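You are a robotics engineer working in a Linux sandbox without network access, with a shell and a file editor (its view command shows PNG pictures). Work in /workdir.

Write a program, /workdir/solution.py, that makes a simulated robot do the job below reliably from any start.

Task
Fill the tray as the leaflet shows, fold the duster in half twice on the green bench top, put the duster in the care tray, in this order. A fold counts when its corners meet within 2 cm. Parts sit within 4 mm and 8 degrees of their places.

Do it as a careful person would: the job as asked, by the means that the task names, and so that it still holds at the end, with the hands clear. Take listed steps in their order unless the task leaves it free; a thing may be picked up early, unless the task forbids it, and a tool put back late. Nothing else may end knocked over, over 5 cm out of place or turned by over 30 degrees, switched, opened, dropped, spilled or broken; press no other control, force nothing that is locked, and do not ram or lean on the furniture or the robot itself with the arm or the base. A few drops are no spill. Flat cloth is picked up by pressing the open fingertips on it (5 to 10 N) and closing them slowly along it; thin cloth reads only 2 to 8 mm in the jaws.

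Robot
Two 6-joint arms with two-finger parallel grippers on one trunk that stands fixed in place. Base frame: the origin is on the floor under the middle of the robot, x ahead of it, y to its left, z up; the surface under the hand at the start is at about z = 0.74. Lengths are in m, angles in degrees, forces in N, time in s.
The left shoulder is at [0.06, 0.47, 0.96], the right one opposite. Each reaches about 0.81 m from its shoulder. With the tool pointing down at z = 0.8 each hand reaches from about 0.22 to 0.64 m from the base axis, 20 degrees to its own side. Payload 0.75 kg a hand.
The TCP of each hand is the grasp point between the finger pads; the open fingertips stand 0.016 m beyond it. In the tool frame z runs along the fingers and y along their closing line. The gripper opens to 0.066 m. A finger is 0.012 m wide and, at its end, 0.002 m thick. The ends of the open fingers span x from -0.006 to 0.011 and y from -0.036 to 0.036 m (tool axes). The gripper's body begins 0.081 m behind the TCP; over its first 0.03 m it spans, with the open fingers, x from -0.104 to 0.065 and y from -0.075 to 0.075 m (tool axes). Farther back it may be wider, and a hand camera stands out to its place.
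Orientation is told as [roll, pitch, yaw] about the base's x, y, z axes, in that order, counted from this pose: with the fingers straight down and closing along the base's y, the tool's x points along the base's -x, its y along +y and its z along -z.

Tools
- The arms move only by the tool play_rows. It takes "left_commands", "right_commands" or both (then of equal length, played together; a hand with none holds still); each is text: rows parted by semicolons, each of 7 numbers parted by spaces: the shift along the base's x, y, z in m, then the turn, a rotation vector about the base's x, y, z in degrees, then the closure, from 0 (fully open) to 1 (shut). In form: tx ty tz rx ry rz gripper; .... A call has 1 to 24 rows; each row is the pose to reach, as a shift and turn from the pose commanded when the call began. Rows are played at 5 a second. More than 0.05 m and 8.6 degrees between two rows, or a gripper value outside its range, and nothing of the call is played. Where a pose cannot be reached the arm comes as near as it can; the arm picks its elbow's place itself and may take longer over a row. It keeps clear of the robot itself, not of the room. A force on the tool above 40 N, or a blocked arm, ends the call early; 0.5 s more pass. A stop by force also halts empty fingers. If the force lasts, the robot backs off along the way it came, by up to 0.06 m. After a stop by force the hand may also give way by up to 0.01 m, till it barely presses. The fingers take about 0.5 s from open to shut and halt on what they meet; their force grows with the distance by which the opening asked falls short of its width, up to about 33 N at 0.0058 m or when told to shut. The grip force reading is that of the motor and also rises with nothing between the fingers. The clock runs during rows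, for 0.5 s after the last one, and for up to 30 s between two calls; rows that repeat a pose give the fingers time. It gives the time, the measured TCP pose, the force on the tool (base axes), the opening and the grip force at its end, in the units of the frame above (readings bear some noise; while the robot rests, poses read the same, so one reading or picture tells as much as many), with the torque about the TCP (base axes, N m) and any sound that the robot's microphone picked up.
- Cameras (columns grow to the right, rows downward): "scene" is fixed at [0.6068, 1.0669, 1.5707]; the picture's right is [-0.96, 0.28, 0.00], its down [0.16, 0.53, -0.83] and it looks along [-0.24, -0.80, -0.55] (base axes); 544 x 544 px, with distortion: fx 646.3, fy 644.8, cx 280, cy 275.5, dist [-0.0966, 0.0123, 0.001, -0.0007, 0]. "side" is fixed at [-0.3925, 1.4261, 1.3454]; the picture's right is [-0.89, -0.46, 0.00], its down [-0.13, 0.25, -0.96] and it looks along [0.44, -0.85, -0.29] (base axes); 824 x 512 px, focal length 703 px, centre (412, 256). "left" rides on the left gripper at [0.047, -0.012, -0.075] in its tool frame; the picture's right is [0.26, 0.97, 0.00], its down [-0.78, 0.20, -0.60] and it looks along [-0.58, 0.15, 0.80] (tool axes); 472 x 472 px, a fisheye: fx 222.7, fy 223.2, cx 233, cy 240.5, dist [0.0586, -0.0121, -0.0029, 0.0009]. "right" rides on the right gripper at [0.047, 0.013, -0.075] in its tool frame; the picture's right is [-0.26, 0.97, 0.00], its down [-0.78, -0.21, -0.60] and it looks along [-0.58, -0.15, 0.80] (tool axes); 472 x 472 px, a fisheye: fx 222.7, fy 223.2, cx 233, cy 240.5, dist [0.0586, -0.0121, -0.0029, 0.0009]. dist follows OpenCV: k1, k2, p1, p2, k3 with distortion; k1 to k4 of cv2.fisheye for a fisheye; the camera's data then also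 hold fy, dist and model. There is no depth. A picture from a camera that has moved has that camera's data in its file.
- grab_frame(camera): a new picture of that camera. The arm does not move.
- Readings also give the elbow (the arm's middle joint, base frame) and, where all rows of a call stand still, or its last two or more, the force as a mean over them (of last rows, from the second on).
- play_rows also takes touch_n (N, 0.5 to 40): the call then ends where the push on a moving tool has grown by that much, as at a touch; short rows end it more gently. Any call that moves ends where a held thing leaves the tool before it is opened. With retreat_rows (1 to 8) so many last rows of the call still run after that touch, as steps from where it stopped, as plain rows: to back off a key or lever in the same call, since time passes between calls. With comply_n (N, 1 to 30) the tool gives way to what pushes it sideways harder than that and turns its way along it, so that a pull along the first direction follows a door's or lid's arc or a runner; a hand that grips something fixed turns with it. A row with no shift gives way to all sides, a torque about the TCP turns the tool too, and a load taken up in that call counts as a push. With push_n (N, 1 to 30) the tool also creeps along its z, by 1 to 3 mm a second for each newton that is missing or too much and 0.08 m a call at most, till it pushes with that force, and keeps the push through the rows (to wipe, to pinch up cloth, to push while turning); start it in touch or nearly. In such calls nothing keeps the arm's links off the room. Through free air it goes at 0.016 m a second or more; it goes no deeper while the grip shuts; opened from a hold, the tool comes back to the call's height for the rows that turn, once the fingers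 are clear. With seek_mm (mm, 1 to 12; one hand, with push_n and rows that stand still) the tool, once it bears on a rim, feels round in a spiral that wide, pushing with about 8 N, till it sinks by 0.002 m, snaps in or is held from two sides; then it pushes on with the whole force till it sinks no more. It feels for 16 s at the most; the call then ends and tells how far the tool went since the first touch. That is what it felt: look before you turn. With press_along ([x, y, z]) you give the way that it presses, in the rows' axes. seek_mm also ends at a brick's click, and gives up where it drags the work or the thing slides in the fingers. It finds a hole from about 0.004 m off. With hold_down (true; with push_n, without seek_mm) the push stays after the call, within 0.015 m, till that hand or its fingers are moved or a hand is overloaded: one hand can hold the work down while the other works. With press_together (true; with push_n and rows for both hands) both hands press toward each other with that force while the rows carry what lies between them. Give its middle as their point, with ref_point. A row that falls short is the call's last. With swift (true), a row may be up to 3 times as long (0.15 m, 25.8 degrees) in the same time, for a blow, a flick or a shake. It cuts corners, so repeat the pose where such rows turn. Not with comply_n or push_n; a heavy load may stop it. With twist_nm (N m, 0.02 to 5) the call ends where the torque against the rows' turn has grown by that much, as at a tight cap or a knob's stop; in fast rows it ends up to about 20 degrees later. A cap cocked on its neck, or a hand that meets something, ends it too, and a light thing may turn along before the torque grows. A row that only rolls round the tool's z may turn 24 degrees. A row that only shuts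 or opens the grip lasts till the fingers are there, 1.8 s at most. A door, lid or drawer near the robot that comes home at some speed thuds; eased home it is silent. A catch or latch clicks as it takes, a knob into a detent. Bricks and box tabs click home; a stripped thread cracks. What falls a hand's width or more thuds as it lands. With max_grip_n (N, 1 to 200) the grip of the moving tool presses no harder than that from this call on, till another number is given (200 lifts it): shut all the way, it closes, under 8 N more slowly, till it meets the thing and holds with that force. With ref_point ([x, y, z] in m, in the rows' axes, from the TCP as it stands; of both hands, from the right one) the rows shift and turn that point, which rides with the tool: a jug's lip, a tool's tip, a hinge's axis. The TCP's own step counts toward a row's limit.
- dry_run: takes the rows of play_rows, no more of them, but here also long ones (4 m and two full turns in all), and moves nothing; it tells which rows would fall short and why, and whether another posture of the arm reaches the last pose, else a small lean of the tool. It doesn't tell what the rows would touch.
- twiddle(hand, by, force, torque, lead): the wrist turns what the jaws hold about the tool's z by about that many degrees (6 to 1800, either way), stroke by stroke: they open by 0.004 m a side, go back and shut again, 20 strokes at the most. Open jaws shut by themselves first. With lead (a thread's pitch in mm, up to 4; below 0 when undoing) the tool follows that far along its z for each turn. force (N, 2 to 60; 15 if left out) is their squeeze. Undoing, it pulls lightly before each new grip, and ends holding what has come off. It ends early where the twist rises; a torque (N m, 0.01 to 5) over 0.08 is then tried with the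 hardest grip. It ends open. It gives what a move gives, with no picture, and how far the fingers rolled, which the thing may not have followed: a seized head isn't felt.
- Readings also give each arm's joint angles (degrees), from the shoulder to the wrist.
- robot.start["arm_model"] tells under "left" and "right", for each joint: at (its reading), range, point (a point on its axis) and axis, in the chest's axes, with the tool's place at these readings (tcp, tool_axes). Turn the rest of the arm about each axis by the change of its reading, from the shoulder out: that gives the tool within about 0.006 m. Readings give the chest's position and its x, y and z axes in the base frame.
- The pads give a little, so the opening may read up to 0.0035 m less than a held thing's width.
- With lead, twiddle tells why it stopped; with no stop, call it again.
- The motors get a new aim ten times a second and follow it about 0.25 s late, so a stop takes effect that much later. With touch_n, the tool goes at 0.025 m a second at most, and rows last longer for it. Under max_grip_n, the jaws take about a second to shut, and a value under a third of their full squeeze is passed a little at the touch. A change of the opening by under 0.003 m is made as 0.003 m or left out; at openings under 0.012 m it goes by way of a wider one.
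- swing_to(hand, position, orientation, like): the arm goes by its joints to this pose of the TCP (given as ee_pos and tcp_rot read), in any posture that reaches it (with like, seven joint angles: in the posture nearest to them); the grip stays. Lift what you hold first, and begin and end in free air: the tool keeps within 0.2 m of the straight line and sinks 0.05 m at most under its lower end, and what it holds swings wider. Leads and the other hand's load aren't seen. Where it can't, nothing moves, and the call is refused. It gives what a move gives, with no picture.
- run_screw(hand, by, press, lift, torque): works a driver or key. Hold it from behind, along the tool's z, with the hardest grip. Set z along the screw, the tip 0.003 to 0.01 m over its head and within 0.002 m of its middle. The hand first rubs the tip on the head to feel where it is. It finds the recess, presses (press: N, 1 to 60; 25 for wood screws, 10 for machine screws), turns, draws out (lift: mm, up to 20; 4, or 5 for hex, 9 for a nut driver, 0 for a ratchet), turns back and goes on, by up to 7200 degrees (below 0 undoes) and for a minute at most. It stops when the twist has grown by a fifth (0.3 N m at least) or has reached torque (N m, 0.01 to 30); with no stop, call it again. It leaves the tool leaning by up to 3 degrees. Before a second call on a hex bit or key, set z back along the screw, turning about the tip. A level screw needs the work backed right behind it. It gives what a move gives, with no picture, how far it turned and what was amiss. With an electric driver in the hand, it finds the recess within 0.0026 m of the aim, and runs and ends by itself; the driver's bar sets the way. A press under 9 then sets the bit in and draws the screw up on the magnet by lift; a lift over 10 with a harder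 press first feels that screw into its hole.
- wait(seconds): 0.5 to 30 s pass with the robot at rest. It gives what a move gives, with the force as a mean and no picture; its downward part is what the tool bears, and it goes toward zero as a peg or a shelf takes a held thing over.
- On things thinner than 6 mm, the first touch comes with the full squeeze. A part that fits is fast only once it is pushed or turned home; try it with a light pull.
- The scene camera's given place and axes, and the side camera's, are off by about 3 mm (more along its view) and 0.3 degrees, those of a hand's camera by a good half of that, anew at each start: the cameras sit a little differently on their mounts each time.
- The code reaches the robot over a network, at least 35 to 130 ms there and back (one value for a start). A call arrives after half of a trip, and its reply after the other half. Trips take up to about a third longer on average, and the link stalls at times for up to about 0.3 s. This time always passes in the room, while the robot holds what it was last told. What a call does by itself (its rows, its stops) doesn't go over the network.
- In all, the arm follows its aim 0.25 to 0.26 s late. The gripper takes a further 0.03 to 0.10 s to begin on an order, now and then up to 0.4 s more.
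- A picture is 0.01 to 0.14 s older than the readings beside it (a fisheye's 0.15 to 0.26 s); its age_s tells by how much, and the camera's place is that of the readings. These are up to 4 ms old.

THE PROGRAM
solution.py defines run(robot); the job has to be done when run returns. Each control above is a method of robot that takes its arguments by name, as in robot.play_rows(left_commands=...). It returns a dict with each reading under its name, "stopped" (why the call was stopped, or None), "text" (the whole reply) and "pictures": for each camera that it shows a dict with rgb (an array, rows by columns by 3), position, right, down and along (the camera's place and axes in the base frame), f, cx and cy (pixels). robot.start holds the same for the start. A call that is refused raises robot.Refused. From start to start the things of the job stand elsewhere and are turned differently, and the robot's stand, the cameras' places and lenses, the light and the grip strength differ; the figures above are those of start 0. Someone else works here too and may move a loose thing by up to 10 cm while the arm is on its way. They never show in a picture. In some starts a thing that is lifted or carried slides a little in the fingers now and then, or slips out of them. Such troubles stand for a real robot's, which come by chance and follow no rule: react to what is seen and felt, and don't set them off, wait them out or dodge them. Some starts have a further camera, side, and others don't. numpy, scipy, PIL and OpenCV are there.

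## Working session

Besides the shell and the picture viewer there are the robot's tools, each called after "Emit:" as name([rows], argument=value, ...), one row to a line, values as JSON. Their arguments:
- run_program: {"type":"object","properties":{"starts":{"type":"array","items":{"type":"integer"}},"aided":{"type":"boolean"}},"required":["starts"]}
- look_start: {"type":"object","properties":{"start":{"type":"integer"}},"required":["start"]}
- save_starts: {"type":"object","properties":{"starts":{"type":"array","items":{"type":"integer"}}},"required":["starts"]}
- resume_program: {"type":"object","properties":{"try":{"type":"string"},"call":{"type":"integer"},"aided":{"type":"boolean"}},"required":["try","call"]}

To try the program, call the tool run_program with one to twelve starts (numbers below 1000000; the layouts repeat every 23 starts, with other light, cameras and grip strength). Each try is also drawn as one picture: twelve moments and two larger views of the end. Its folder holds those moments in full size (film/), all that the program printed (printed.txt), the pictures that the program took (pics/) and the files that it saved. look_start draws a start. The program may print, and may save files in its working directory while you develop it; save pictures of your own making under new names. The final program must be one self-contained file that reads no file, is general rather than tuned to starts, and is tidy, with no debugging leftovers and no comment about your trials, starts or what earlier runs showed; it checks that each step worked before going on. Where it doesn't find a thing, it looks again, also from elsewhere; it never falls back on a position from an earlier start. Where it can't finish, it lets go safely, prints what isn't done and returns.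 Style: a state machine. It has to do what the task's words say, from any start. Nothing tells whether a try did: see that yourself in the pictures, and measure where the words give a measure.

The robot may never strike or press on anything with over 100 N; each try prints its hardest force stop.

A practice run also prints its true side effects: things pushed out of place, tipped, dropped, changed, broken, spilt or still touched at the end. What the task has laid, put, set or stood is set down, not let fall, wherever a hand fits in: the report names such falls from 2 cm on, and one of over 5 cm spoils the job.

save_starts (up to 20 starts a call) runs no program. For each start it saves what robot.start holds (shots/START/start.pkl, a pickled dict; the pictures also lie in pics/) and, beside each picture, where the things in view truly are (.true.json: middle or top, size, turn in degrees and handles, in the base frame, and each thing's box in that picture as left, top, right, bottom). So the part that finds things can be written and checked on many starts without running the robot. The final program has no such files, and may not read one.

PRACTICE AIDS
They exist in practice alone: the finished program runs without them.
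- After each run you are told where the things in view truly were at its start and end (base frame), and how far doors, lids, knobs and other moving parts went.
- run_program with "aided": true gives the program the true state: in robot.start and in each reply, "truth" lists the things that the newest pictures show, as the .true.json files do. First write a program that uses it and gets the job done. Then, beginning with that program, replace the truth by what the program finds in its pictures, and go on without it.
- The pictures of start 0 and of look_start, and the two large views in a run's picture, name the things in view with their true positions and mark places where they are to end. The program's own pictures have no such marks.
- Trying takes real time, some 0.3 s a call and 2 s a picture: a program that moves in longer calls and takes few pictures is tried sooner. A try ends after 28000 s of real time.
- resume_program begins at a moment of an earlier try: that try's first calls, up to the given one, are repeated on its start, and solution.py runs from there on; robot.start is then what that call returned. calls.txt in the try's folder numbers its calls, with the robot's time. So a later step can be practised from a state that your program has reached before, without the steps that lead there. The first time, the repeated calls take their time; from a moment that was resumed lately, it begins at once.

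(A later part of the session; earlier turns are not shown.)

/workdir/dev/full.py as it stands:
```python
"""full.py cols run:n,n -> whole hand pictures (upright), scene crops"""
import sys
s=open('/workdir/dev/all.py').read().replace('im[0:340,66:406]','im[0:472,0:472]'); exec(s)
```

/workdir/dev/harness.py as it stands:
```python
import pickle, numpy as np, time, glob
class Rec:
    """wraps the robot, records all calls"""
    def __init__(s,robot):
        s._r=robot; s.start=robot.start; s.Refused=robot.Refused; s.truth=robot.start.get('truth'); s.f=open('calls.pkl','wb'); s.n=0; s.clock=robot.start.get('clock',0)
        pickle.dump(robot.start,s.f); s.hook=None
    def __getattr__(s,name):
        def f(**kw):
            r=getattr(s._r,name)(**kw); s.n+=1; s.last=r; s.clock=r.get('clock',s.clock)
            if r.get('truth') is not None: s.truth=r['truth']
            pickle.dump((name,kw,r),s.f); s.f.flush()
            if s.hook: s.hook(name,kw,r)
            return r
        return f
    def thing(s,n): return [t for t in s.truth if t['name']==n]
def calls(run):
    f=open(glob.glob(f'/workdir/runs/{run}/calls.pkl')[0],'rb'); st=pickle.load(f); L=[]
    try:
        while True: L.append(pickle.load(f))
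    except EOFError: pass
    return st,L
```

```bash
cd /workdir; cat src/s1_core.py; cat src/s2_body.py
```

```text
from enum import Enum, auto

import cv2
import numpy as np
from scipy.spatial.transform import Rotation

BENCH_Z = 0.74
FULL_OPEN = 0.066
TIP = 0.016                       # the fingertips stand this far beyond the TCP
UP = np.array([0.0, 0.0, 1.0])
FINGERS_DOWN = np.diag([-1.0, 1.0, -1.0])


class Setback(Exception):
    """A step did not work; the state machine decides what comes next."""


# ---------------------------------------------------------------- geometry

def unit(v):
    v = np.asarray(v, float)
    return v / (np.linalg.norm(v, axis=-1, keepdims=True) + 1e-12)


def dist(a, b):
    return float(np.linalg.norm(np.subtract(a, b)))


def heading(v):
    return float(np.degrees(np.arctan2(v[1], v[0])))


def along(angle):
    return np.array([np.cos(np.radians(angle)), np.sin(np.radians(angle)), 0.0])


def wrap(angle, period=360):
    return (angle + period / 2) % period - period / 2


def at(xy, height=0.0):
    """The point so high above the bench."""
    return np.array([xy[0], xy[1], BENCH_Z + height])


def turn(vector):
    return Rotation.from_rotvec(vector, degrees=True).as_matrix()


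def turn_vector(rot):
    return Rotation.from_matrix(rot).as_rotvec(degrees=True)


def pose(pos, rot=np.eye(3)):
    frame = np.eye(4)
    frame[:3, :3], frame[:3, 3] = rot, pos
    return frame


def apply(frame, points):
    return np.asarray(points) @ frame[:3, :3].T + frame[:3, 3]


def inverse(frame):
    return pose(-frame[:3, :3].T @ frame[:3, 3], frame[:3, :3].T)


def shifted(frame, shift):
    return pose(frame[:3, 3] + shift, frame[:3, :3])


def raised(frame, height):
    """The frame, lifted if it is lower than so much above the bench."""
    return shifted(frame, UP * max(0.0, BENCH_Z + height - frame[2, 3]))


def tilt(frame):
    return float(np.degrees(np.arccos(np.clip(frame[2, 2], -1, 1))))


def from_line(points, start, end):
    """How far these points are from a stretch of line."""
    run = np.subtract(end, start)
    share = np.clip((points - start) @ run / (run @ run + 1e-12), 0, 1)
    return np.linalg.norm(points - start - share[..., None] * run, axis=-1)


def nudged(frame, step):
    """The frame shifted (m) and turned about its own origin (degrees)."""
    return pose(frame[:3, 3] + step[:3], turn(step[3:]) @ frame[:3, :3])


def offset(start, end):
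    """The step that nudges start into end."""
    return np.r_[end[:3, 3] - start[:3, 3], turn_vector(end[:3, :3] @ start[:3, :3].T)]


def tool(pos, yaw=0.0, lean=0.0, toward=None):
    """A TCP pose with the fingers down, their tips leaning toward a heading."""
    axis = along((yaw if toward is None else toward) - 90)
    return pose(pos, turn(lean * axis) @ turn(yaw * UP) @ FINGERS_DOWN)


# ---------------------------------------------------------------- the arms

class Arm:
    """Kinematics of one arm, with a model of how the true hand lies off its readings.

    The model's terms: six joint offsets, four sags under gravity, an offset of the tool and one of the shoulder."""

    JOINTS = [0, 1, 3, 4, 5, 6]
    LONGEST = 0.582               # from shoulder to wrist, with some bend left in the elbow
    SPREAD = np.array([1.3, 1.0, 1.0, 4.0, 2.0, 2.5] + [1.2] * 4
                      + [0.003] * 3 + [0.3, 0.3, 0.5] + [0.002] * 3 + [0.3] * 3)

    def __init__(self, side, start):
        model = start["arm_model"][side]
        chest = pose(start["chest position"], np.array(start["chest axes"]).T)
        self.side = side
        self.axis = unit(np.array(model["axis"])[self.JOINTS] @ chest[:3, :3].T)
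        self.point = apply(chest, np.array(model["point"])[self.JOINTS])
        self.zero = np.array(model["at"])[self.JOINTS]
        self.range = np.array(model["range"])[self.JOINTS]
        self.home = chest @ pose(model["tcp"], Rotation.from_matrix(np.array(model["tool_axes"]).T).as_matrix())
        self.shoulder = self.point[1]
        self.errors = np.zeros(len(self.SPREAD))
        self.camera_shift = np.zeros(3)
        self.bench_tone = None    # the bench's colour in this hand's camera
        self.aim_width = start[side + "_gripper_width"]
        self.read(start)

    def read(self, reply):
        side = self.side
        rot = Rotation.from_euler("xyz", reply[side + "_tcp_rot"], degrees=True).as_matrix()
        self.reading = pose(reply[side + "_ee_pos"], rot @ FINGERS_DOWN)
        self.joints = np.array(reply[side + "_joint angles"])[self.JOINTS]
        self.width = reply[side + "_gripper_width"]
        self.force = np.array(reply[side + "_ft_force"])
        self.torque = np.array(reply[side + "_torque"])

    def chain(self, joints):
        """The TCP pose, and each joint's axis and a point on it."""
        rot, shift, axes, points = np.eye(3), np.zeros(3), [], []
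        for axis, point, step in zip(self.axis, self.point, turn(self.axis * (joints - self.zero)[:, None])):
            axes.append(rot @ axis)
            points.append(rot @ point + shift)
            shift = shift + rot @ (point - step @ point)
            rot = rot @ step
        return pose(shift, rot) @ self.home, np.array(axes), np.array(points)

    @staticmethod
    def jacobian(tcp, axes, points):
        return np.vstack([np.radians(np.cross(axes, tcp[:3, 3] - points)).T, axes.T])

    def correction(self, joints):
        """The transform from read to true poses in this posture, and its slope by the model's terms."""
        tcp, axes, points = self.chain(joints)
        e = self.errors
        lever = np.einsum("ij,ij->i", np.cross(tcp[:3, 3] - points[1:5], -UP), axes[1:5])
        true, axes, points = self.chain(joints + e[:6] + np.r_[0, e[6:10] * lever, 0])
        stand = pose(self.shoulder + e[16:19], turn(e[19:])) @ pose(-self.shoulder)
        true = stand @ true @ pose(e[10:13], turn(e[13:16]))
        by_joint = self.jacobian(true, axes, points)
        by_stand = np.eye(6)
        by_stand[:3, 3:] = np.radians(np.cross(np.eye(3), true[:3, 3] - self.shoulder)).T
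        slope = np.hstack([by_joint, by_joint[:, 1:5] * lever, np.kron(np.eye(2), true[:3, :3]), by_stand])
        return true @ inverse(tcp), slope

    @property
    def pose(self):
        return self.correction(self.joints)[0] @ self.reading

    @property
    def pos(self):
        return self.pose[:3, 3]

    def solve(self, target, joints):
        """Joint angles for a read pose, found from a nearby posture."""
        for _ in range(25):
            tcp, axes, points = self.chain(joints)
            weight = np.array([200.0] * 3 + [1.0] * 3)
            miss = offset(tcp, target) * weight
            if np.abs(miss).max() < 0.02:
                break
            slope = self.jacobian(tcp, axes, points) * weight[:, None]
            step = np.linalg.solve(slope.T @ slope + 1e-3 * np.eye(6), slope.T @ miss)
            joints = joints + step * min(1, 25 / np.abs(step).max())
        return joints

    def as_read(self, target, joints):
        """The reading at which the hand truly stands at target, and the joint angles there."""
        aim = target
        for _ in range(2):
            joints = self.solve(aim, joints)
            aim = inverse(self.correction(joints)[0]) @ target
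        return aim, joints

    def azimuth(self, pos):
        return heading(np.subtract(pos[:2], self.shoulder[:2]))

    def stretch(self, target):
        """How far the wrist is from the shoulder."""
        return dist(apply(target, [0, 0, -0.2]), self.shoulder)

    def reaches(self, target):
        return self.stretch(target) < self.LONGEST


# ---------------------------------------------------------------- pictures

def sample(image, pixels):
    if not pixels.size:
        return np.zeros(pixels.shape[:-1] + image.shape[2:], image.dtype)
    flat = np.asarray(pixels, np.float32).reshape(len(pixels), -1, 2)
    return cv2.remap(image, flat, None, cv2.INTER_LINEAR).reshape(pixels.shape[:-1] + image.shape[2:])


class Fit:
    """A thing's pose as a picture shows it. root and rest are the picture's evidence: |root @ step - rest| is least."""

    def __init__(self, shape, frame, root, rest, found, share):
        self.shape, self.frame, self.root, self.rest, self.found, self.share = shape, frame, root, rest, found, share
        self.rate = 0.0

    @property
    def pos(self):
        return self.frame[:3, 3]

    def good(self, share=0.55, found=20):
        return self.share >= share and self.found >= found


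class Picture:
    """A fisheye picture of a hand camera. Its frame has x to the right, y down and z along the view."""

    def __init__(self, shot, arm):
        self.rgb = shot["rgb"].astype(np.float32)
        self.focal = np.array([shot["f"], shot["fy"]])
        self.middle = np.array([shot["cx"], shot["cy"]])
        self.bend = np.array(shot["dist"], float)
        axes = Rotation.from_matrix(np.array([shot["right"], shot["down"], shot["along"]]).T).as_matrix()
        self.mount = shifted(inverse(arm.reading) @ pose(shot["position"], axes), arm.camera_shift)
        self.arm, self.reading, self.joints, self.width = arm, arm.reading, arm.joints, arm.width
        self.place(arm.pose)
        self.tones = self.colour_tones()
        self.maps = {}
        self.open = np.zeros(self.rgb.shape[:2], np.uint8)
        cv2.circle(self.open, tuple(self.middle.astype(int)), int(1.15 * self.focal[0]), 1, -1)
        self.open[int(0.88 * len(self.open)):] = self.open[:3] = self.open[:, :3] = self.open[:, -3:] = 0
        self.whole = self.open.copy()
        fingers = Fingers(self.width)
        for points in fingers.both(fingers.WEDGE) + fingers.both(fingers.KNUCKLE):
            self.hide(apply(self.hand, points))
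        self.clear = self.open.copy()

    def colour_tones(self):
        logs = np.log(cv2.GaussianBlur(self.rgb, (0, 0), 0.8) + 8)
        tones = np.dstack([logs[..., 0] - logs[..., 1], logs[..., 2] - logs[..., 1], logs[..., 1]])
        few = tones[::4, ::4].reshape(-1, 3)
        green = few[(few[:, 0] < -0.1) & (few[:, 1] < 0.03) & (few[:, 1] > -0.35) & (few[:, 2] > 4.2)]
        if len(green) > 1500 or (self.arm.bench_tone is None and len(green)):
            self.arm.bench_tone = np.r_[np.median(green[:, :2], axis=0), np.percentile(green[:, 2], 70)].astype(np.float32)
        return tones if self.arm.bench_tone is None else tones - self.arm.bench_tone

    def like(self, colour):
        if colour not in self.maps:
            self.maps[colour] = likeness(self.tones, colour)
        return self.maps[colour]

    def place(self, hand):
        """Takes the picture as made with the TCP at this pose."""
        self.hand = hand
        self.frame = hand @ self.mount
        self.pos = self.frame[:3, 3]

    def stretch(self, angle):
        return np.polyval(np.r_[self.bend[::-1], 1.0], angle * angle)

    def pixels(self, points):
        q = (np.asarray(points) - self.pos) @ self.frame[:3, :3]
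        side = np.hypot(q[..., 0], q[..., 1]) + 1e-12
        angle = np.minimum(np.arctan2(side, q[..., 2]), 1.6)
        return q[..., :2] * (angle * self.stretch(angle) / side)[..., None] * self.focal + self.middle

    def rays(self, pixels):
        m = (np.asarray(pixels, float) - self.middle) / self.focal
        angle = radius = np.linalg.norm(m, axis=-1) + 1e-12
        for _ in range(5):
            angle = radius / self.stretch(angle)
        q = np.concatenate([m * (np.sin(angle) / radius)[..., None], np.cos(angle)[..., None]], axis=-1)
        return q @ self.frame[:3, :3].T

    def ground(self, pixels, height=0.0):
        """Where these pixels' rays are so high above the bench."""
        rays = self.rays(pixels)
        return self.pos + rays * ((BENCH_Z + height - self.pos[2]) / np.minimum(rays[..., 2], -0.05))[..., None]

    def hide(self, points):
        """Leaves out of account what the convex hull of these points covers."""
        way = unit(points - self.pos)
        view = unit(way.mean(axis=0))
        side = unit(np.cross(view, self.frame[:3, 0] + [0, 0, 0.1]))
        flat = way @ np.array([side, np.cross(view, side)]).T / np.maximum(way @ view, 0.05)[:, None]
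        hull = points[cv2.convexHull(flat.astype(np.float32), returnPoints=False)[:, 0]]
        outline = hull[:, None] + (np.roll(hull, -1, axis=0) - hull)[:, None] * np.linspace(0, 1, 8)[:, None]
        outline = [self.pixels(outline.reshape(-1, 3)).round().astype(np.int32)]
        cv2.fillPoly(self.open, outline, 0)
        cv2.polylines(self.open, outline, True, 0, 5)

    def sees(self, points):
        return sample(self.open, self.pixels(np.atleast_2d(points))) > 0

    def match(self, edges, reach, mask):
        """Looks for each edge within reach (px) of where it should be: its pixel, its normal and whether it is there."""
        pixels = self.pixels(edges.points)
        tangent = unit(self.pixels(edges.points + 1e-4 * edges.tangents) - pixels)
        normal = tangent[:, ::-1] * [1, -1]
        normal *= np.sign(((self.pixels(edges.points + 1e-4 * edges.across) - pixels) * normal).sum(1))[:, None]
        steps = np.arange(-reach - 3.5, reach + 3.6, 0.5)
        line = pixels[:, None] + steps[:, None] * normal[:, None]
        profile = sum(sample(self.rgb, line + side * tangent[:, None]) for side in (-1, 0, 1)) / 3
        change = np.linalg.norm(profile[:, 7:-3] - profile[:, 3:-7], axis=2)
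        tones, clear, steps = sample(self.tones, line), sample(mask, line) > 0, steps[5:-5]
        before, after = tones[:, :-10], tones[:, 10:]
        known = (edges.after != ANY)[:, None]
        fitting = likeness(before, edges.before[:, None]) * np.where(
            known, likeness(after, edges.after[:, None]), 1 - 0.8 * likeness(after, edges.before[:, None]))
        peak = (change >= np.roll(change, 1, axis=1)) & (change >= np.roll(change, -1, axis=1))
        score = np.minimum(change, 20 + 0.2 * change) * (0.15 + fitting) * peak * clear[:, 5:-5] * np.exp(-0.5 * (steps / reach) ** 2)
        best = score[:, 2:-2].argmax(axis=1) + 2
        rows, near = np.arange(len(best))[:, None], best[:, None] + np.arange(-2, 3)
        weight = change[rows, near] - change[rows, near].min(axis=1, keepdims=True) + 1e-6
        shift = (weight * steps[near]).sum(axis=1) / weight.sum(axis=1)
        return pixels + shift[:, None] * normal, normal, score[rows[:, 0], best] > 3.5

    def fit(self, shape, guess, spread, reaches=(4, 3, 2), mask=None):
        """Lays the shape's edges on the picture's. spread: how far off the guess may be, in its own axes."""
        mask = self.open if mask is None else mask
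        frame, spread = guess, np.array(spread, float)
        prior = np.kron(np.eye(2), guess[:3, :3].T) / spread[:, None]
        for reach in reaches:
            edges = shape.edges(apply(inverse(frame), self.pos))
            edges = edges.only(sample(mask, self.pixels(apply(frame, edges.points))) > 0)
            if len(edges.points) < 10:
                break
            targets, normals, there = self.match(edges.moved(frame), reach, mask)
            if there.sum() < 8:
< truncated lines 348-385 >
...art, guess, slack)
        fit.rate = self.rate(part, fit.frame, np.zeros((1, 3)), max(0.0015, 2 * dist(fit.pos, self.pos) / self.focal[0]))[0]
        return fit

    def search(self, part, stances, where, slack):
        """All parts of a kind that the picture shows, best first.

        stances: the poses to try, at x = y = 0; where: tells for points on the bench whether to look there."""
        rows, columns = np.nonzero(((self.like(part.key_colour) > 0.4) & (self.open > 0))[::2, ::2])
        candidates = []
        for stance in stances:
            key = apply(stance, UP * part.key_height)
            seeds = self.ground(np.c_[columns, rows] * 2, key[2] - BENCH_Z)[:, :2] - key[:2]
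            seeds = seeds[where(seeds)]
            tiles = np.floor(seeds / 0.05)
            for tile in np.unique(tiles, axis=0):
                some = seeds[(tiles == tile).all(axis=1)]
                low, high = some.min(axis=0) - 0.008, some.max(axis=0) + 0.008
                frame = shifted(stance, np.r_[(low + high) / 2, 0])
                margin = max(0.002, 2 * dist(frame[:3, 3], self.pos) / self.focal[0])
                grid = np.stack(np.meshgrid(*(np.arange(-h, h, margin) for h in (high - low) / 2), [0.0]), axis=-1).reshape(-1, 3)
                rates = self.rate(part, frame, grid, margin)
                candidates.append((rates.max(), shifted(frame, grid[rates.argmax()])))
        fits = []
        for rate, frame in sorted(candidates, key=lambda c: -c[0])[:8]:
            middle = apply(frame, UP * part.height / 2)
            if rate > 0.7 * part.least and all(dist(middle, apply(f.frame, UP * part.height / 2)) > 1.8 * part.radius for f in fits):
                fit = self.fit_part(part, frame, slack)
                if fit.good(0.45) and fit.rate > part.least:
                    fits.append(fit)
        return sorted(fits, key=lambda f: -f.rate * f.share)

    def scan(self, shape, frames, reach, step):
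        """The best rated pose of a large shape, among these frames shifted by up to reach in x and y."""
        grid = np.stack(np.meshgrid(*(np.arange(-r, r + 1e-6, step) for r in reach), [0.0]), axis=-1).reshape(-1, 3)
        rates = np.array([self.rate(shape, frame, grid, step) for frame in frames])
        which, where = np.unravel_index(rates.argmax(), rates.shape)
        return shifted(frames[which], grid[where])

    def fit_tray(self, guess):
        """The tray, if it is at the guess or was only pushed a little."""
        fit = self.fit(TRAY, guess, [0.005, 0.005, 0.0015, 0.5, 0.5, 2], (8, 5, 3, 2))
        if not fit.good(0.75, 35):
            rough = self.scan(TRAY, [nudged(guess, np.r_[np.zeros(5), yaw]) for yaw in (-3, 0, 3)], (0.024, 0.024), 0.003)
            fit = self.fit(TRAY, rough, [0.005, 0.005, 0.003, 1, 1, 2], (8, 5, 3, 2))
        return fit if fit.good(0.7, 35) else None

    def find_tray(self):
        rows, columns = np.nonzero(((self.like(COLOUR["wood"]) > 0.5) & (self.open > 0))[::4, ::4])
        spots = self.ground(np.c_[columns, rows] * 4, 0.01)
        spots = spots[(spots[:, 0] > 0.25) & (spots[:, 0] < 0.62) & (np.abs(spots[:, 1] - self.pos[1]) < 0.4)]
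        if len(spots) < 60:
            return None
        frames = [pose(at(np.median(spots, axis=0)), turn(UP * yaw)) for yaw in range(-24, 25, 6)]
        rough = self.scan(TRAY, frames, (0.14, 0.14), 0.014)
        rough = self.scan(TRAY, [nudged(rough, np.r_[np.zeros(5), yaw]) for yaw in (-4, -2, 0, 2, 4)], (0.018, 0.018), 0.006)
        fit = self.fit(TRAY, rough, [0.01, 0.01, 0.01, 4, 4, 3], (10, 8, 6, 4, 3, 2))
        return fit if fit.good(0.6, 50) else None

    def find_bench_edge(self):
        """The x of the bench's front edge, abreast of the camera; None if it doesn't show."""
        frames = [pose(at((0.25, self.pos[1])), turn(UP * yaw)) for yaw in range(-12, 13, 2)]
        fit = self.fit(BENCH, self.scan(BENCH, frames, (0.12, 0), 0.005), [0.01, 1e-4, 1e-4, 0.01, 0.01, 3], (6, 4, 2))
        return fit.pos[0] if fit.good(0.6, 30) else None


# ---------------------------------------------------------------- calibration

class Mark:
    """A thing at rest on the bench."""

    def __init__(self, shape, frame):
        self.shape = shape
        self.frame = pose(at(frame[:3, 3]), turn(UP * heading(frame[:3, 0])))
        self.first = self.frame
        self.quality = 0.0

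    @property
    def pos(self):
        return self.frame[:3, 3]


class Atlas:
    """Fits the arms' models and the things' places together, so that all pictures of resting things agree."""

    JITTER = np.array([0.0007] * 3 + [0.15] * 3)     # what the arms' models leave unexplained
    GATE = 30

    def __init__(self, arms):
        self.arms = arms
        self.terms = len(Arm.SPREAD)
        self.marks, self.views = [], []
        self.doubt = np.diag(np.tile(Arm.SPREAD, 2) ** 2)

    def hand(self, view):
        correction, slope = view["arm"].correction(view["joints"])
        return correction @ view["reading"], slope

    def evidence(self, view, sightings):
        """For each sighting: its misses, and their slopes by all unknowns and by the hand's pose."""
        hand, by_terms = self.hand(view)
        camera = hand @ view["mount"]
        first = self.terms * self.arms.index(view["arm"])
        for mark, seen, root, rest in sightings:
            seen, root = camera @ seen, root @ np.kron(np.eye(2), camera[:3, :3].T)
            by_hand = -root.copy()
            by_hand[:, 3:] -= root[:, :3] @ np.radians(np.cross(np.eye(3), seen[:3, 3] - hand[:3, 3])).T
            slope = np.zeros((6, len(self.doubt)))
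            slope[:, first:first + self.terms] = by_hand @ by_terms
            place = 2 * self.terms + 3 * self.marks.index(mark)
            slope[:, place:place + 3] = root[:, [0, 1, 5]]
            yield root @ offset(seen, mark.frame) - rest, slope, by_hand * self.JITTER

    def solve(self, rounds):
        for _ in range(rounds):
            loose = [[0.1, 0.1, 0.01 if isinstance(mark.shape, Round) else 10] for mark in self.marks]
            spread = np.concatenate([Arm.SPREAD] * 2 + loose)
            state = np.concatenate([arm.errors for arm in self.arms] + [offset(m.first, m.frame)[[0, 1, 5]] for m in self.marks])
            normal, pull = np.diag(1 / spread ** 2), -state / spread ** 2
            for view in self.views:
                if view["sightings"]:
                    miss, slope, jitter = (np.concatenate(c) for c in zip(*self.evidence(view, view["sightings"])))
                    weight = np.linalg.inv(np.diag(np.repeat(view["distrust"], 6)) + jitter @ jitter.T)
                    normal, pull = normal + slope.T @ weight @ slope, pull - slope.T @ weight @ miss
                    view["last"] = miss, slope, weight
            self.doubt = np.linalg.inv(normal)
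            step = self.doubt @ pull
            for view in self.views:
                if view["sightings"]:
                    miss, slope, weight = view["last"]
                    left = (weight @ (miss + slope @ step)).reshape(-1, 6) * np.array(view["distrust"])[:, None]
                    view["distrust"] = list(1 + (left ** 2).sum(axis=1) / 6)
            for i, arm in enumerate(self.arms):
                arm.errors = arm.errors + step[i * self.terms:(i + 1) * self.terms]
            for mark, (x, y, yaw) in zip(self.marks, step[2 * self.terms:].reshape(-1, 3)):
                mark.frame = nudged(mark.frame, np.array([x, y, 0, 0, 0, yaw]))

    def surprise(self, view, sighting):
        miss, slope, jitter = next(self.evidence(view, [sighting]))
        return miss @ np.linalg.solve(np.eye(6) + jitter @ jitter.T + slope @ self.doubt @ slope.T, miss)

    def add(self, picture, fits, known):
        """Takes in a picture's fits and gives the mark of each: one of the known ones, or a new one.

        The picture and the fits are moved to where the models now put them."""
        view = dict(arm=picture.arm, joints=picture.joints, reading=picture.reading, mount=picture.mount, sightings=[], distrust=[])
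        self.views.append(view)
        to_camera, axes = inverse(picture.frame), np.kron(np.eye(2), picture.frame[:3, :3])
        marks = {}
        for batch in ([f for f in fits if f.shape is not STICK], [f for f in fits if f.shape is STICK]):
            for fit in batch:
                seen = (to_camera @ fit.frame, fit.root @ axes, fit.rest)
                rated = [(self.surprise(view, (m, *seen)), m) for m in known if m.shape is fit.shape and m not in marks.values()]
                surprise, mark = min(rated, key=lambda r: r[0], default=(np.inf, None))
                if surprise > self.GATE:
                    mark = Mark(fit.shape, self.hand(view)[0] @ picture.mount @ seen[0])
                    self.marks.append(mark)
                    self.doubt = np.pad(self.doubt, (0, 3))
                mark.quality, marks[fit] = max(mark.quality, fit.rate * fit.share), mark
                view["sightings"].append((mark, *seen))
                view["distrust"].append(1.0)
            if batch:
                self.solve(3 if len(self.views) < 12 else 1)
        picture.place(self.hand(view)[0])
        for fit in fits:
            fit.frame = picture.frame @ to_camera @ fit.frame
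        return [marks[fit] for fit in fits]


# ---------------------------------------------------------------- motion

class Body:
    """Moves both arms. All poses are true ones, as far as the arms' models know them."""

    def __init__(self, robot):
        self.robot = robot
        self.left, self.right = Arm("left", robot.start), Arm("right", robot.start)
        self.arms = (self.left, self.right)

    def call(self, control, **arguments):
        try:
            reply = getattr(self.robot, control)(**arguments)
        except self.robot.Refused as refusal:
            raise Setback(f"{control} was refused: {refusal}")
        if "left_ee_pos" in reply:
            for arm in self.arms:
                arm.read(reply)
        return reply

    def picture(self, arm):
        return Picture(self.call("grab_frame", camera=arm.side)["pictures"][arm.side], arm)

    def play(self, rows, **options):
        """Plays rows of (read pose, opening) for each arm; tells why they ended early, if they did."""
        origin = {arm: arm.reading for arm in rows}
        for first in range(0, len(next(iter(rows.values()))), 24):
            commands = {}
            for arm, steps in rows.items():
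                steps = steps[first:first + 24]
                numbers = [np.r_[offset(origin[arm], frame), np.clip(1 - width / FULL_OPEN, 0, 1)] for frame, width in steps]
                commands[arm.side + "_commands"] = ";".join(" ".join(f"{x:.5f}" for x in row) for row in numbers)
                origin[arm], arm.aim_width = steps[-1]
            reply = self.call("play_rows", **commands, **options)
            short = [f"{key}: {why}" for key, why in reply.items() if "out of reach" in key]
            if reply["stopped"] or short:
                return reply["stopped"] or short[0]
        return None

    def move(self, paths, step=0.04, swing=8.0, rest=0, **options):
        """Takes each arm through its waypoints, all in step. A waypoint is a pose, or a pose and an opening."""
        legs = {}
        for arm, waypoints in paths.items():
            joints, width, legs[arm] = arm.joints, arm.aim_width, [(arm.reading, arm.aim_width)]
            for waypoint in waypoints:
                target, width = waypoint if isinstance(waypoint, tuple) else (waypoint, width)
                frame, joints = arm.as_read(target, joints)
                legs[arm].append((frame, width))
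        rows = {arm: [] for arm in paths}
        for i in range(len(next(iter(paths.values())))):
            steps = {arm: offset(legs[arm][i][0], legs[arm][i + 1][0]) for arm in paths}
            count = int(max(max(dist(s[:3], 0) / step, dist(s[3:], 0) / swing) for s in steps.values())) + 1
            for arm in paths:
                (frame, width), last_width = legs[arm][i], legs[arm][i + 1][1]
                for share in np.arange(1, count + 1) / count:
                    rows[arm].append((nudged(frame, share * steps[arm]), width + share * (last_width - width)))
        return self.play({arm: steps + steps[-1:] * rest for arm, steps in rows.items()}, **options)

    def go(self, paths, **options):
        """A move that has to come to its end."""
        stop = self.move(paths, **options)
        if stop:
            raise Setback(stop)

    def shift(self, steps, **options):
        """Plays steps as they are, counted from the present command."""
        return self.play({arm: [(nudged(arm.reading, np.r_[step, 0, 0, 0][:6]), arm.aim_width) for step in rows]
                          for arm, rows in steps.items()}, **options)

    def grip(self, widths, rest=1, **options):
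        return self.play({arm: [(arm.reading, width)] * (1 + rest) for arm, width in widths.items()}, **options)

    def travel(self, arm, target, width=FULL_OPEN, level=0.145):
        """Takes an empty hand up, across and down."""
        self.go({arm: [raised(arm.pose, level), (raised(target, level), width), target]}, rest=1)

    def park(self, arm):
        """Takes a hand out of the other one's way."""
        side = np.sign(arm.shoulder[1])
        place = tool(at((0.33, 0.47 * side), 0.24))
        if dist(arm.pos, place[:3, 3]) > 0.05:
            self.travel(arm, place)

    def other(self, arm):
        return self.left if arm is self.right else self.right

    def can_reach(self, arm, target):
        step = offset(arm.reading, arm.as_read(target, arm.joints)[0])
        row = " ".join(f"{x:.5f}" for x in np.r_[step, 1 - arm.aim_width / FULL_OPEN])
        return "every row is in reach" in self.call("dry_run", **{arm.side + "_commands": row})

    def come_down(self, arm, target, within=0.0008, tries=6):
        """Comes to the target from above, and again till it is hit.

        Friction leaves the same rest each time if every joint comes from the same side."""
        out = along(arm.azimuth(arm.pos))
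        aside = np.r_[0.006 * out + 0.006 * np.cross(UP, out), -2.5 * out + 3 * UP]
        for attempt in range(tries):
            miss = offset(arm.pose, target)
            if attempt and dist(miss[:2], 0) < within + 0.0001 * attempt and abs(miss[2]) < 0.0025:
                break
            miss = offset(arm.reading, arm.as_read(target, arm.joints)[0]) * (0.8 if attempt > 1 else 1)
            course = [(0.6, 0.024), (1, 0.036), (1, 0.036), (0.6, 0.03), (0.25, 0.024), (0, 0.018), (0, 0.012), (0, 0.008), (0, 0.004), (0, 0)]
            first = max(1, int(np.ceil(max(dist(miss[:3], 0) / 0.02, dist(miss[3:], 0) / 4))))
            rows = [np.r_[0, 0, rise, 0, 0, 0] + aside * share + miss for share, rise in course]
            stop = self.shift({arm: [rows[0] * (i + 1) / first for i in range(first)] + rows[1:]})
            if stop:
                raise Setback(stop)
```

```bash
cd /workdir; python3 dev/fs.py 068; cat > dev/t36.py <<'E'
import sys,glob,re,numpy as np
def C(l):
    m=re.findall(r'\((-?\d+) (-?\d+) (-?\d+)\)',l); return np.array(m,float) if len(m)==4 else None
for d in sorted(glob.glob('/workdir/runs/%s_*'%sys.argv[1]),key=lambda d:int(d.split('start')[1])):
    for l in open(d+'/log.txt'):
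        if 'TRUE' in l and any(w in l for w in('waited','shaken','placed')) :
            c=C(l)
            if c is None: continue
            P=[(i,j) for i in range(4) for j in range(i) if np.linalg.norm(c[i]-c[j])<110]
            if len(P)==2: print(d.split('_')[1],l.split()[0],l.split()[3],*[(c[i]-c[j]).astype(int) for i,j in P])
E
python3 dev/t36.py 068; cat dev/t32.py; cat dev/hp.py
```

```text
068s7:219 F1 2.2/1.9 s7 f14 shear +12 sides L292 R290 N283 F286 z3 | far-near L(-9 +23) R(-2 +10)
068s7:263    F2 2.5/7.0 s10 f20 in: inner-outer N(+10 +3) F(-23 +11) | out N(+2 -1) F(-28 +4) outer far-near(+18 -21) WORST 28
068s12:197 F1 2.4/1.9 s7 f16 shear -14 sides L293 R292 N282 F286 z7 | far-near L(-4 -13) R(+7 -20)
068s12:242    F2 2.4/2.7 s17 f22 in: inner-outer N(-21 -12) F(+13 +0) | out N(-18 -18) F(+2 -6) outer far-near(-1 +7) WORST 30
068s13:137 F1 2.0/2.2 s5 f15 shear +7 sides L282 R294 N292 F284 z0 | far-near L(-3 +3) R(+8 +3)
068s13:181    F2 2.6/2.7 s10 f14 in: inner-outer N(+5 -7) F(-2 +3) | out N(+0 -6) F(-3 +4) outer far-near(+5 -10) WORST 11
068s14:178 F1 2.0/2.0 s8 f18 shear +4 sides L278 R281 N291 F277 z21 | far-near L(-2 +5) R(+0 +10)
068s14:221    F2 2.7/2.3 s14 f15 in: inner-outer N(+9 +1) F(-6 +2) | out N(-14 -17) F(-17 -11) outer far-near(+4 -9) WORST 24
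068s15:273 F1 7.7/1.8 s12 f13 shear +1 sides L285 R289 N290 F282 z0 | far-near L(-11 -2) R(-13 +3)
068s15:316    F2 2.6/2.4 s11 f19 in: inner-outer N(+3 +13) F(+3 +11) | out N(+0 +11) F(-11 +10) outer far-near(+5 +2) WORST 15
068s17:262 F1 6.4/2.4 s10 f7 shear -6 sides L279 R282 N284 F277 z5 | far-near L(-10 -3) R(-11 +1)
068s17:307    F2 2.4/2.4 s19 f33 in: inner-outer N(+0 +10) F(+3 +12) | out N(-20 -13) F(-3 +7) outer far-near(+3 +8) WORST 34
068s18:207 F1 1.9/2.3 s7 f14 shear -7 sides L290 R291 N289 F288 z0 | far-near L(+5 -6) R(-3 -12)
068s18:254    F2 2.6/2.7 s14 f25 in: inner-outer N(-12 -1) F(+5 -5) | out N(-18 -2) F(+9 +5) outer far-near(-1 +15) WORST 35
068s19:172 F1 2.0/2.5 s6 f13 shear +1 sides L280 R282 N266 F287 z5 | far-near L(+0 +1) R(+2 +5)
068s19:215    F2 2.7/2.7 s11 f9 in: inner-outer N(+4 -1) F(-0 +0) | out N(+0 -5) F(+1 +1) outer far-near(-1 -2) WORST 5
068s21:266 F1 2.3/2.1 s20 f29 shear +24 sides L291 R259 N290 F280 z0 | far-near L(-2 +19) R(-6 +25)
start7 209 waited [ -8 -19   9] [10 11  0]
start7 211 shaken [ -8 -18   9] [11 11  0]
start7 214 placed [  9 -24   1] [-2 10  0]
start12 187 waited [10 -8  1] [  5 -10  -3]
start12 189 shaken [15 -7  1] [  6 -11  -3]
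start12 192 placed [  7 -20  -3] [ -3 -12  -3]
start13 127 waited [ 2 -8 -6] [-2 -2  1]
start13 129 shaken [ 1 -8 -6] [-3 -2  2]
start13 132 placed [-7 -4  1] [ 3 -3  1]
start14 168 waited [-30  -7  -5] [ 3 11  2]
start14 170 shaken [-28  -9  -3] [ 4 12  2]
start14 173 placed [ 0 -6  3] [ 0 10  0]
start15 263 waited [-11  -9   9] [12  2 10]
start15 265 shaken [-13  -9   8] [12  2 10]
start15 268 placed [13 -3  0] [ 13   0 -12]
start16 153 waited [-27 -15  13] [-18 -11  20]
start16 155 shaken [-26 -16  13] [-19 -10  21]
start17 252 waited [-3 -4 16] [ 4 -5 -8]
start17 254 shaken [-2 -6 17] [ 6 -6 -7]
start17 257 placed [12 -1  4] [-10  -2  -2]
start18 197 waited [2 8 4] [ 25 -16  -2]
start18 199 shaken [2 7 5] [ 22 -16  -3]
start18 202 placed [ 2 12  1] [ 4 -6  0]
start19 162 waited [-11  -1  -2] [3 2 2]
start19 164 shaken [-10   0  -1] [3 1 2]
start19 167 placed [1 0 1] [1 5 0]
start20 314 waited [  7  -2 -16] [-6  0 14]
start20 316 shaken [  7  -3 -16] [-7 -1 16]
start21 256 waited [13 14 -7] [-18  28  -9]
start21 258 shaken [15 13 -7] [-19  28  -9]
start21 261 placed [-1 19 -2] [-7 26 19]
"""t32.py cols run:n:corner[:half] -> close top maps round a true corner from each picture"""
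from tops import *
cols=int(sys.argv[1]); ims=[]
for a in sys.argv[2:]:
    w=a.split(':'); R=Run(w[0].replace('s','_start')); P=R.group(int(w[1])); half=float(w[3]) if len(w)>3 else 0.05
    c=[p.corners for p in P if p.corners is not None][0][int(w[2])]
    for p in P[:2]:
        im,px=top([p],c,half,2*half*cols/1400); cv2.circle(im,px(c),2,(0,0,255),-1); cv2.putText(im,a,(3,14),0,0.5,(255,0,255),1); ims.append(im)
wr(mont(ims,cols))
"""hp.py cols run[:first[:last]].. -> all hand pictures of runs from a call on"""
import sys,subprocess
from harness import calls
A=[]
for a in sys.argv[2:]:
    w=a.split(':'); st,L=calls(w[0].replace('s','_start')); lo=int(w[1]) if len(w)>1 else 0; hi=int(w[2]) if len(w)>2 else 9999
    A.append(w[0]+':'+','.join(str(i+1) for i,c in enumerate(L) if c[0]=='grab_frame' and c[1]['camera']!='scene' and lo<=i+1<=hi))
subprocess.run(['python3','/workdir/dev/full.py',sys.argv[1]]+A)
```

```bash
cd /workdir/dev; grep -n "look area" ../runs/068_start7/log.txt | cut -c1-150; grep -n "look area" ../runs/068_start18/log.txt | cut -c1-150; python3 hp.py 3 068s7:216:264; cat tops.py; cat t23.py
```

```text
6:59 98    look area 0.23 stray 25 fit 191 cuts [ 6.  6. 30. 30.] front 235 quad [558. 111. 636. 169. 505. 412. 486. 236.] GAPS 10:95 31:48
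14:80 142    look area 0.34 stray 14 fit 148 cuts [ 5.  6. 30. 23.] front 235 quad [281.  12. 420.  26. 402. 287. 271. 170.] GAPS 21:88 31:62 32:63
33:113 199    look area 0.50 stray 17 fit 125 cuts [30. 30.  4. 15.] front 235 quad [ 439.  -28.  570. -124.  580.  241.  377.  125.] GAPS 32:67
50:145 255    look area 0.88 stray 18 fit 55 cuts [8. 5. 7. 7.] front 235 quad [ 240.  -90.  473. -102.  498.  195.  213.  190.] GAPS 
60:167 290    look area 0.88 stray 15 fit 63 cuts [8. 7. 1. 3.] front 235 quad [ 243.  -91.  467. -110.  510.  179.  209.  192.] GAPS 
72:191 341    look area 1.01 stray 7 fit 10 cuts [3. 3. 3. 3.] front 235 quad [ 270. -119.  556. -108.  552.  190.  263.  173.] GAPS 
87:219 390    look area 0.51 stray 7 fit 14 cuts [3. 5. 5. 4.] front 235 quad [ 301. -114.  449. -108.  441.  185.  297.  188.] GAPS 10:25 32:10
93:237 422    look area 0.51 stray 8 fit 16 cuts [5. 5. 5. 2.] front 235 quad [277. -53. 567. -23. 559. 120. 256.  95.] GAPS 10:26 32:10
106:263 472    look area 0.26 stray 10 fit 20 cuts [ 6.  7.  3. 10.] front 235 quad [303. -25. 439. -35. 458. 116. 295. 120.] GAPS 10:28 20:20 21:28 3
116:281 508    look area 0.45 stray 32 fit 114 cuts [30. 30. 13. 16.] front 235 quad [ 358. -114.  508.  -23.  390.  257.  302.  107.] GAPS 31:27
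126:302 551    look area 0.44 stray 25 fit 125 cuts [ 5. 17. 15. 19.] front 235 quad [ 369. -108.  511.  -26.  366.  243.  286.   87.] GAPS 31:29
143:332 606    look area 0.59 stray 18 fit 168 cuts [12. 10.  4. 14.] front 235 quad [ 443. -159.  562. -144.  554.  198.  346.   72.] GAPS 
151:351 640    look area 0.30 stray 30 fit 220 cuts [ 8. 30. 19.  5.] front 235 quad [351. -45. 480. -50. 416. 234. 355. 264.] GAPS 10:79 30:94 31:79
7:59 101    look area 0.26 stray 25 fit 174 cuts [ 1.  8. 30. 30.] front 233 quad [577. 131. 649. 219. 498. 476. 496. 289.] GAPS 31:59
15:83 147    look area 0.34 stray 21 fit 209 cuts [15. 30.  4.  9.] front 233 quad [302.  56. 469. -62. 406. 278. 341. 234.] GAPS 21:81 31:47
27:112 203    look area 0.59 stray 35 fit 206 cuts [ 8.  1. 30. 30.] front 233 quad [ 340.   57.  543. -100.  552.  394.  444.  250.] GAPS 
39:144 260    look area 0.94 stray 12 fit 23 cuts [9. 5. 6. 1.] front 233 quad [ 217. -121.  479. -162.  511.  124.  226.  170.] GAPS 
51:174 316    look area 1.02 stray 5 fit 6 cuts [4. 4. 4. 1.] front 233 quad [ 254. -107.  549. -115.  548.  178.  256.  185.] GAPS 
66:207 371    look area 0.49 stray 7 fit 14 cuts [3. 5. 7. 2.] front 233 quad [ 281. -108.  417. -108.  445.  182.  302.  194.] GAPS 10:12 32:8
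72:225 403    look area 0.48 stray 11 fit 14 cuts [5. 6. 3. 3.] front 233 quad [281. -53. 569.  -1. 541. 135. 245.  79.] GAPS 10:12 32:7
85:254 450    look area 0.25 stray 14 fit 25 cuts [ 8.  5.  9. 14.] front 233 quad [310. -42. 458. -34. 453. 105. 284.  96.] GAPS 10:18 20:24 21:15 30
94:276 490    look area 0.35 stray 22 fit 178 cuts [15. 12. 30. 30.] front 233 quad [329. -20. 491.  -9. 474. 100. 348. 299.] GAPS 10:30 32:34
113:308 550    look area 0.56 stray 26 fit 123 cuts [ 3. 10. 13. 30.] front 233 quad [251. -89. 497. -20. 418. 124. 254. 261.] GAPS 10:64
130:340 606    look area 0.85 stray 15 fit 57 cuts [ 6.  7. 11.  8.] front 233 quad [ 277. -105.  564. -141.  538.  140.  310.  173.] GAPS 
"""tops.py cols run:n,n -> top-down maps of the looks that ended at call n (all looks if 'all')"""
import sys,re
from data import *
from base import mont,wr
class Run:
    def __init__(s,run):
        s.name=run; s.st,s.L=calls(run); s.arms={h:Arm(h,s.st) for h in('left','right')}
        f=f'/workdir/runs/{run}/cal.pkl'
        try:
            for h,(e,c) in pickle.load(open(f,'rb')).items(): s.arms[h].errors,s.arms[h].camera_shift=e,c
        except FileNotFoundError:
            from replay import Replay,Stop
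            job=Job(Replay(run)); job.filling.survey(); s.arms={a.side:a for a in job.body.arms}
            pickle.dump({h:(a.errors,a.camera_shift) for h,a in s.arms.items()},open(f,'wb'))
        s.log=open(f'/workdir/runs/{run}/log.txt').read().splitlines()
    def pic(s,n):
        for name,k,r in s.L[n-1::-1]:
            if 'left_ee_pos' in r:
                for a in s.arms.values(): a.read(r)
                break
        name,k,r=s.L[n-1]; p=Picture(r['pictures'][k['camera']],s.arms[k['camera']]); p.truth=r.get('truth'); p.i=n
        d=[t for t in p.truth or [] if t['name']=='duster']; p.corners=np.array(d[0]['own_corners']) if d else None
        return p
    def group(s,n):
        P=[]
        while s.L[n-1][0]=='grab_frame' or (s.L[n-2][0]=='grab_frame' and s.L[n-3][0]=='grab_frame'):
            if s.L[n-1][0]=='grab_frame' and s.L[n-1][1]['camera'] in s.arms: P.append(s.pic(n))
            n-=1
        return P
    def looks(s): return [int(l.split()[0]) for l in s.log if ' look area' in l]
def top(P,mid,half=0.2,res=0.001,z=0.741):
    X,Y=np.meshgrid(np.arange(half,-half,-res)+mid[0],np.arange(half,-half,-res)+mid[1],indexing='ij'); G=np.dstack([X,Y,0*X+z])
    W=0;I=0
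    for p in P:
        u=p.pixels(G); w=(sample(p.open,u)+1e-4)*(0.3/np.linalg.norm(G-p.pos,axis=2))**30; W=W+w; I=I+w[...,None]*sample(p.rgb,u)
    return np.uint8(I/W[...,None]),lambda q:(int((mid[1]+half-q[1])/res),int((mid[0]+half-q[0])/res))
def show(R,n,half=0.2,res=0.001,mid=None):
    P=R.group(n); o=Outline(P); im,px=top(P,o.middle if mid is None else mid,half,res)
    for q in o.ring[::2]: cv2.circle(im,px(q),0,(255,0,0),-1)
    for t in o.tips(): cv2.putText(im,'%d'%(t.odds*100),px(t.pos),0,0.45,(255,255,255),1)
    c=[p.corners for p in P if p.corners is not None]
    for q in (c[0] if c else []): cv2.circle(im,px(q),3,(0,0,255),-1)
    cv2.putText(im,f'{R.name[9:]}:{n}',(3,14),0,0.5,(255,0,255),2); return im
if __name__=='__main__':
    cols=int(sys.argv[1]); ims=[]
    for a in sys.argv[2:]:
        run,idx=a.split(':'); R=Run(run.replace('s','_start'))
        for n in (R.looks()[:int(idx[3:] or 99)] if idx.startswith('all') else eval('['+idx+']')): ims.append(show(R,n,res=0.4*cols/1600))
    wr(mont(ims,cols))
"""t23.py cols run:all.. -> top maps with the following pinch spots"""
from tops import *
cols=int(sys.argv[1]); ims=[]
for a in sys.argv[2:]:
    run,idx=a.split(':'); R=Run(run.replace('s','_start')); looks=R.looks()
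    for n in (looks[:int(idx[3:] or 99)] if idx.startswith('all') else eval('['+idx+']')):
        P=R.group(n); o=Outline(P)
        if not o.found: continue
        im,px=top(P,o.middle,0.22,0.44*cols/1600)
        for t in o.tips():
            if t.odds>0.05: cv2.putText(im,'%d'%(t.odds*100),px(t.pos),0,0.4,(255,255,255),1)
        c=[p.corners for p in P if p.corners is not None]
        for i,q in enumerate(c[0] if c else []): cv2.circle(im,px(q),3,[(0,0,255),(255,0,0)][i%2],-1)
        tag=''
        k=[i for i,l in enumerate(R.log) if l.startswith('%d '%n) and ' look area' in l][0]
        for l in R.log[k+1:]:
            w=l.split()
            if ' look area' in l: break
            if len(w)==3 and w[2].isupper() and not tag: tag=w[2]
            if len(w)>2 and w[2]=='press':
                for m,yaw in re.findall(r'\[([^\]]*)\](-?\d+)',l):
                    q=np.array(m.split(),float)/1e3; d=along(float(yaw)+90)[:2]*0.02; cv2.line(im,px(q-d),px(q+d),(0,0,0),2)
            if len(w)>2 and w[2]=='SETBACK': tag+='!'
        cv2.putText(im,f'{R.name[9:]}:{n} {tag}',(3,14),0,0.5,(255,0,255),2); ims.append(im)
wr(mont(ims,cols))
```

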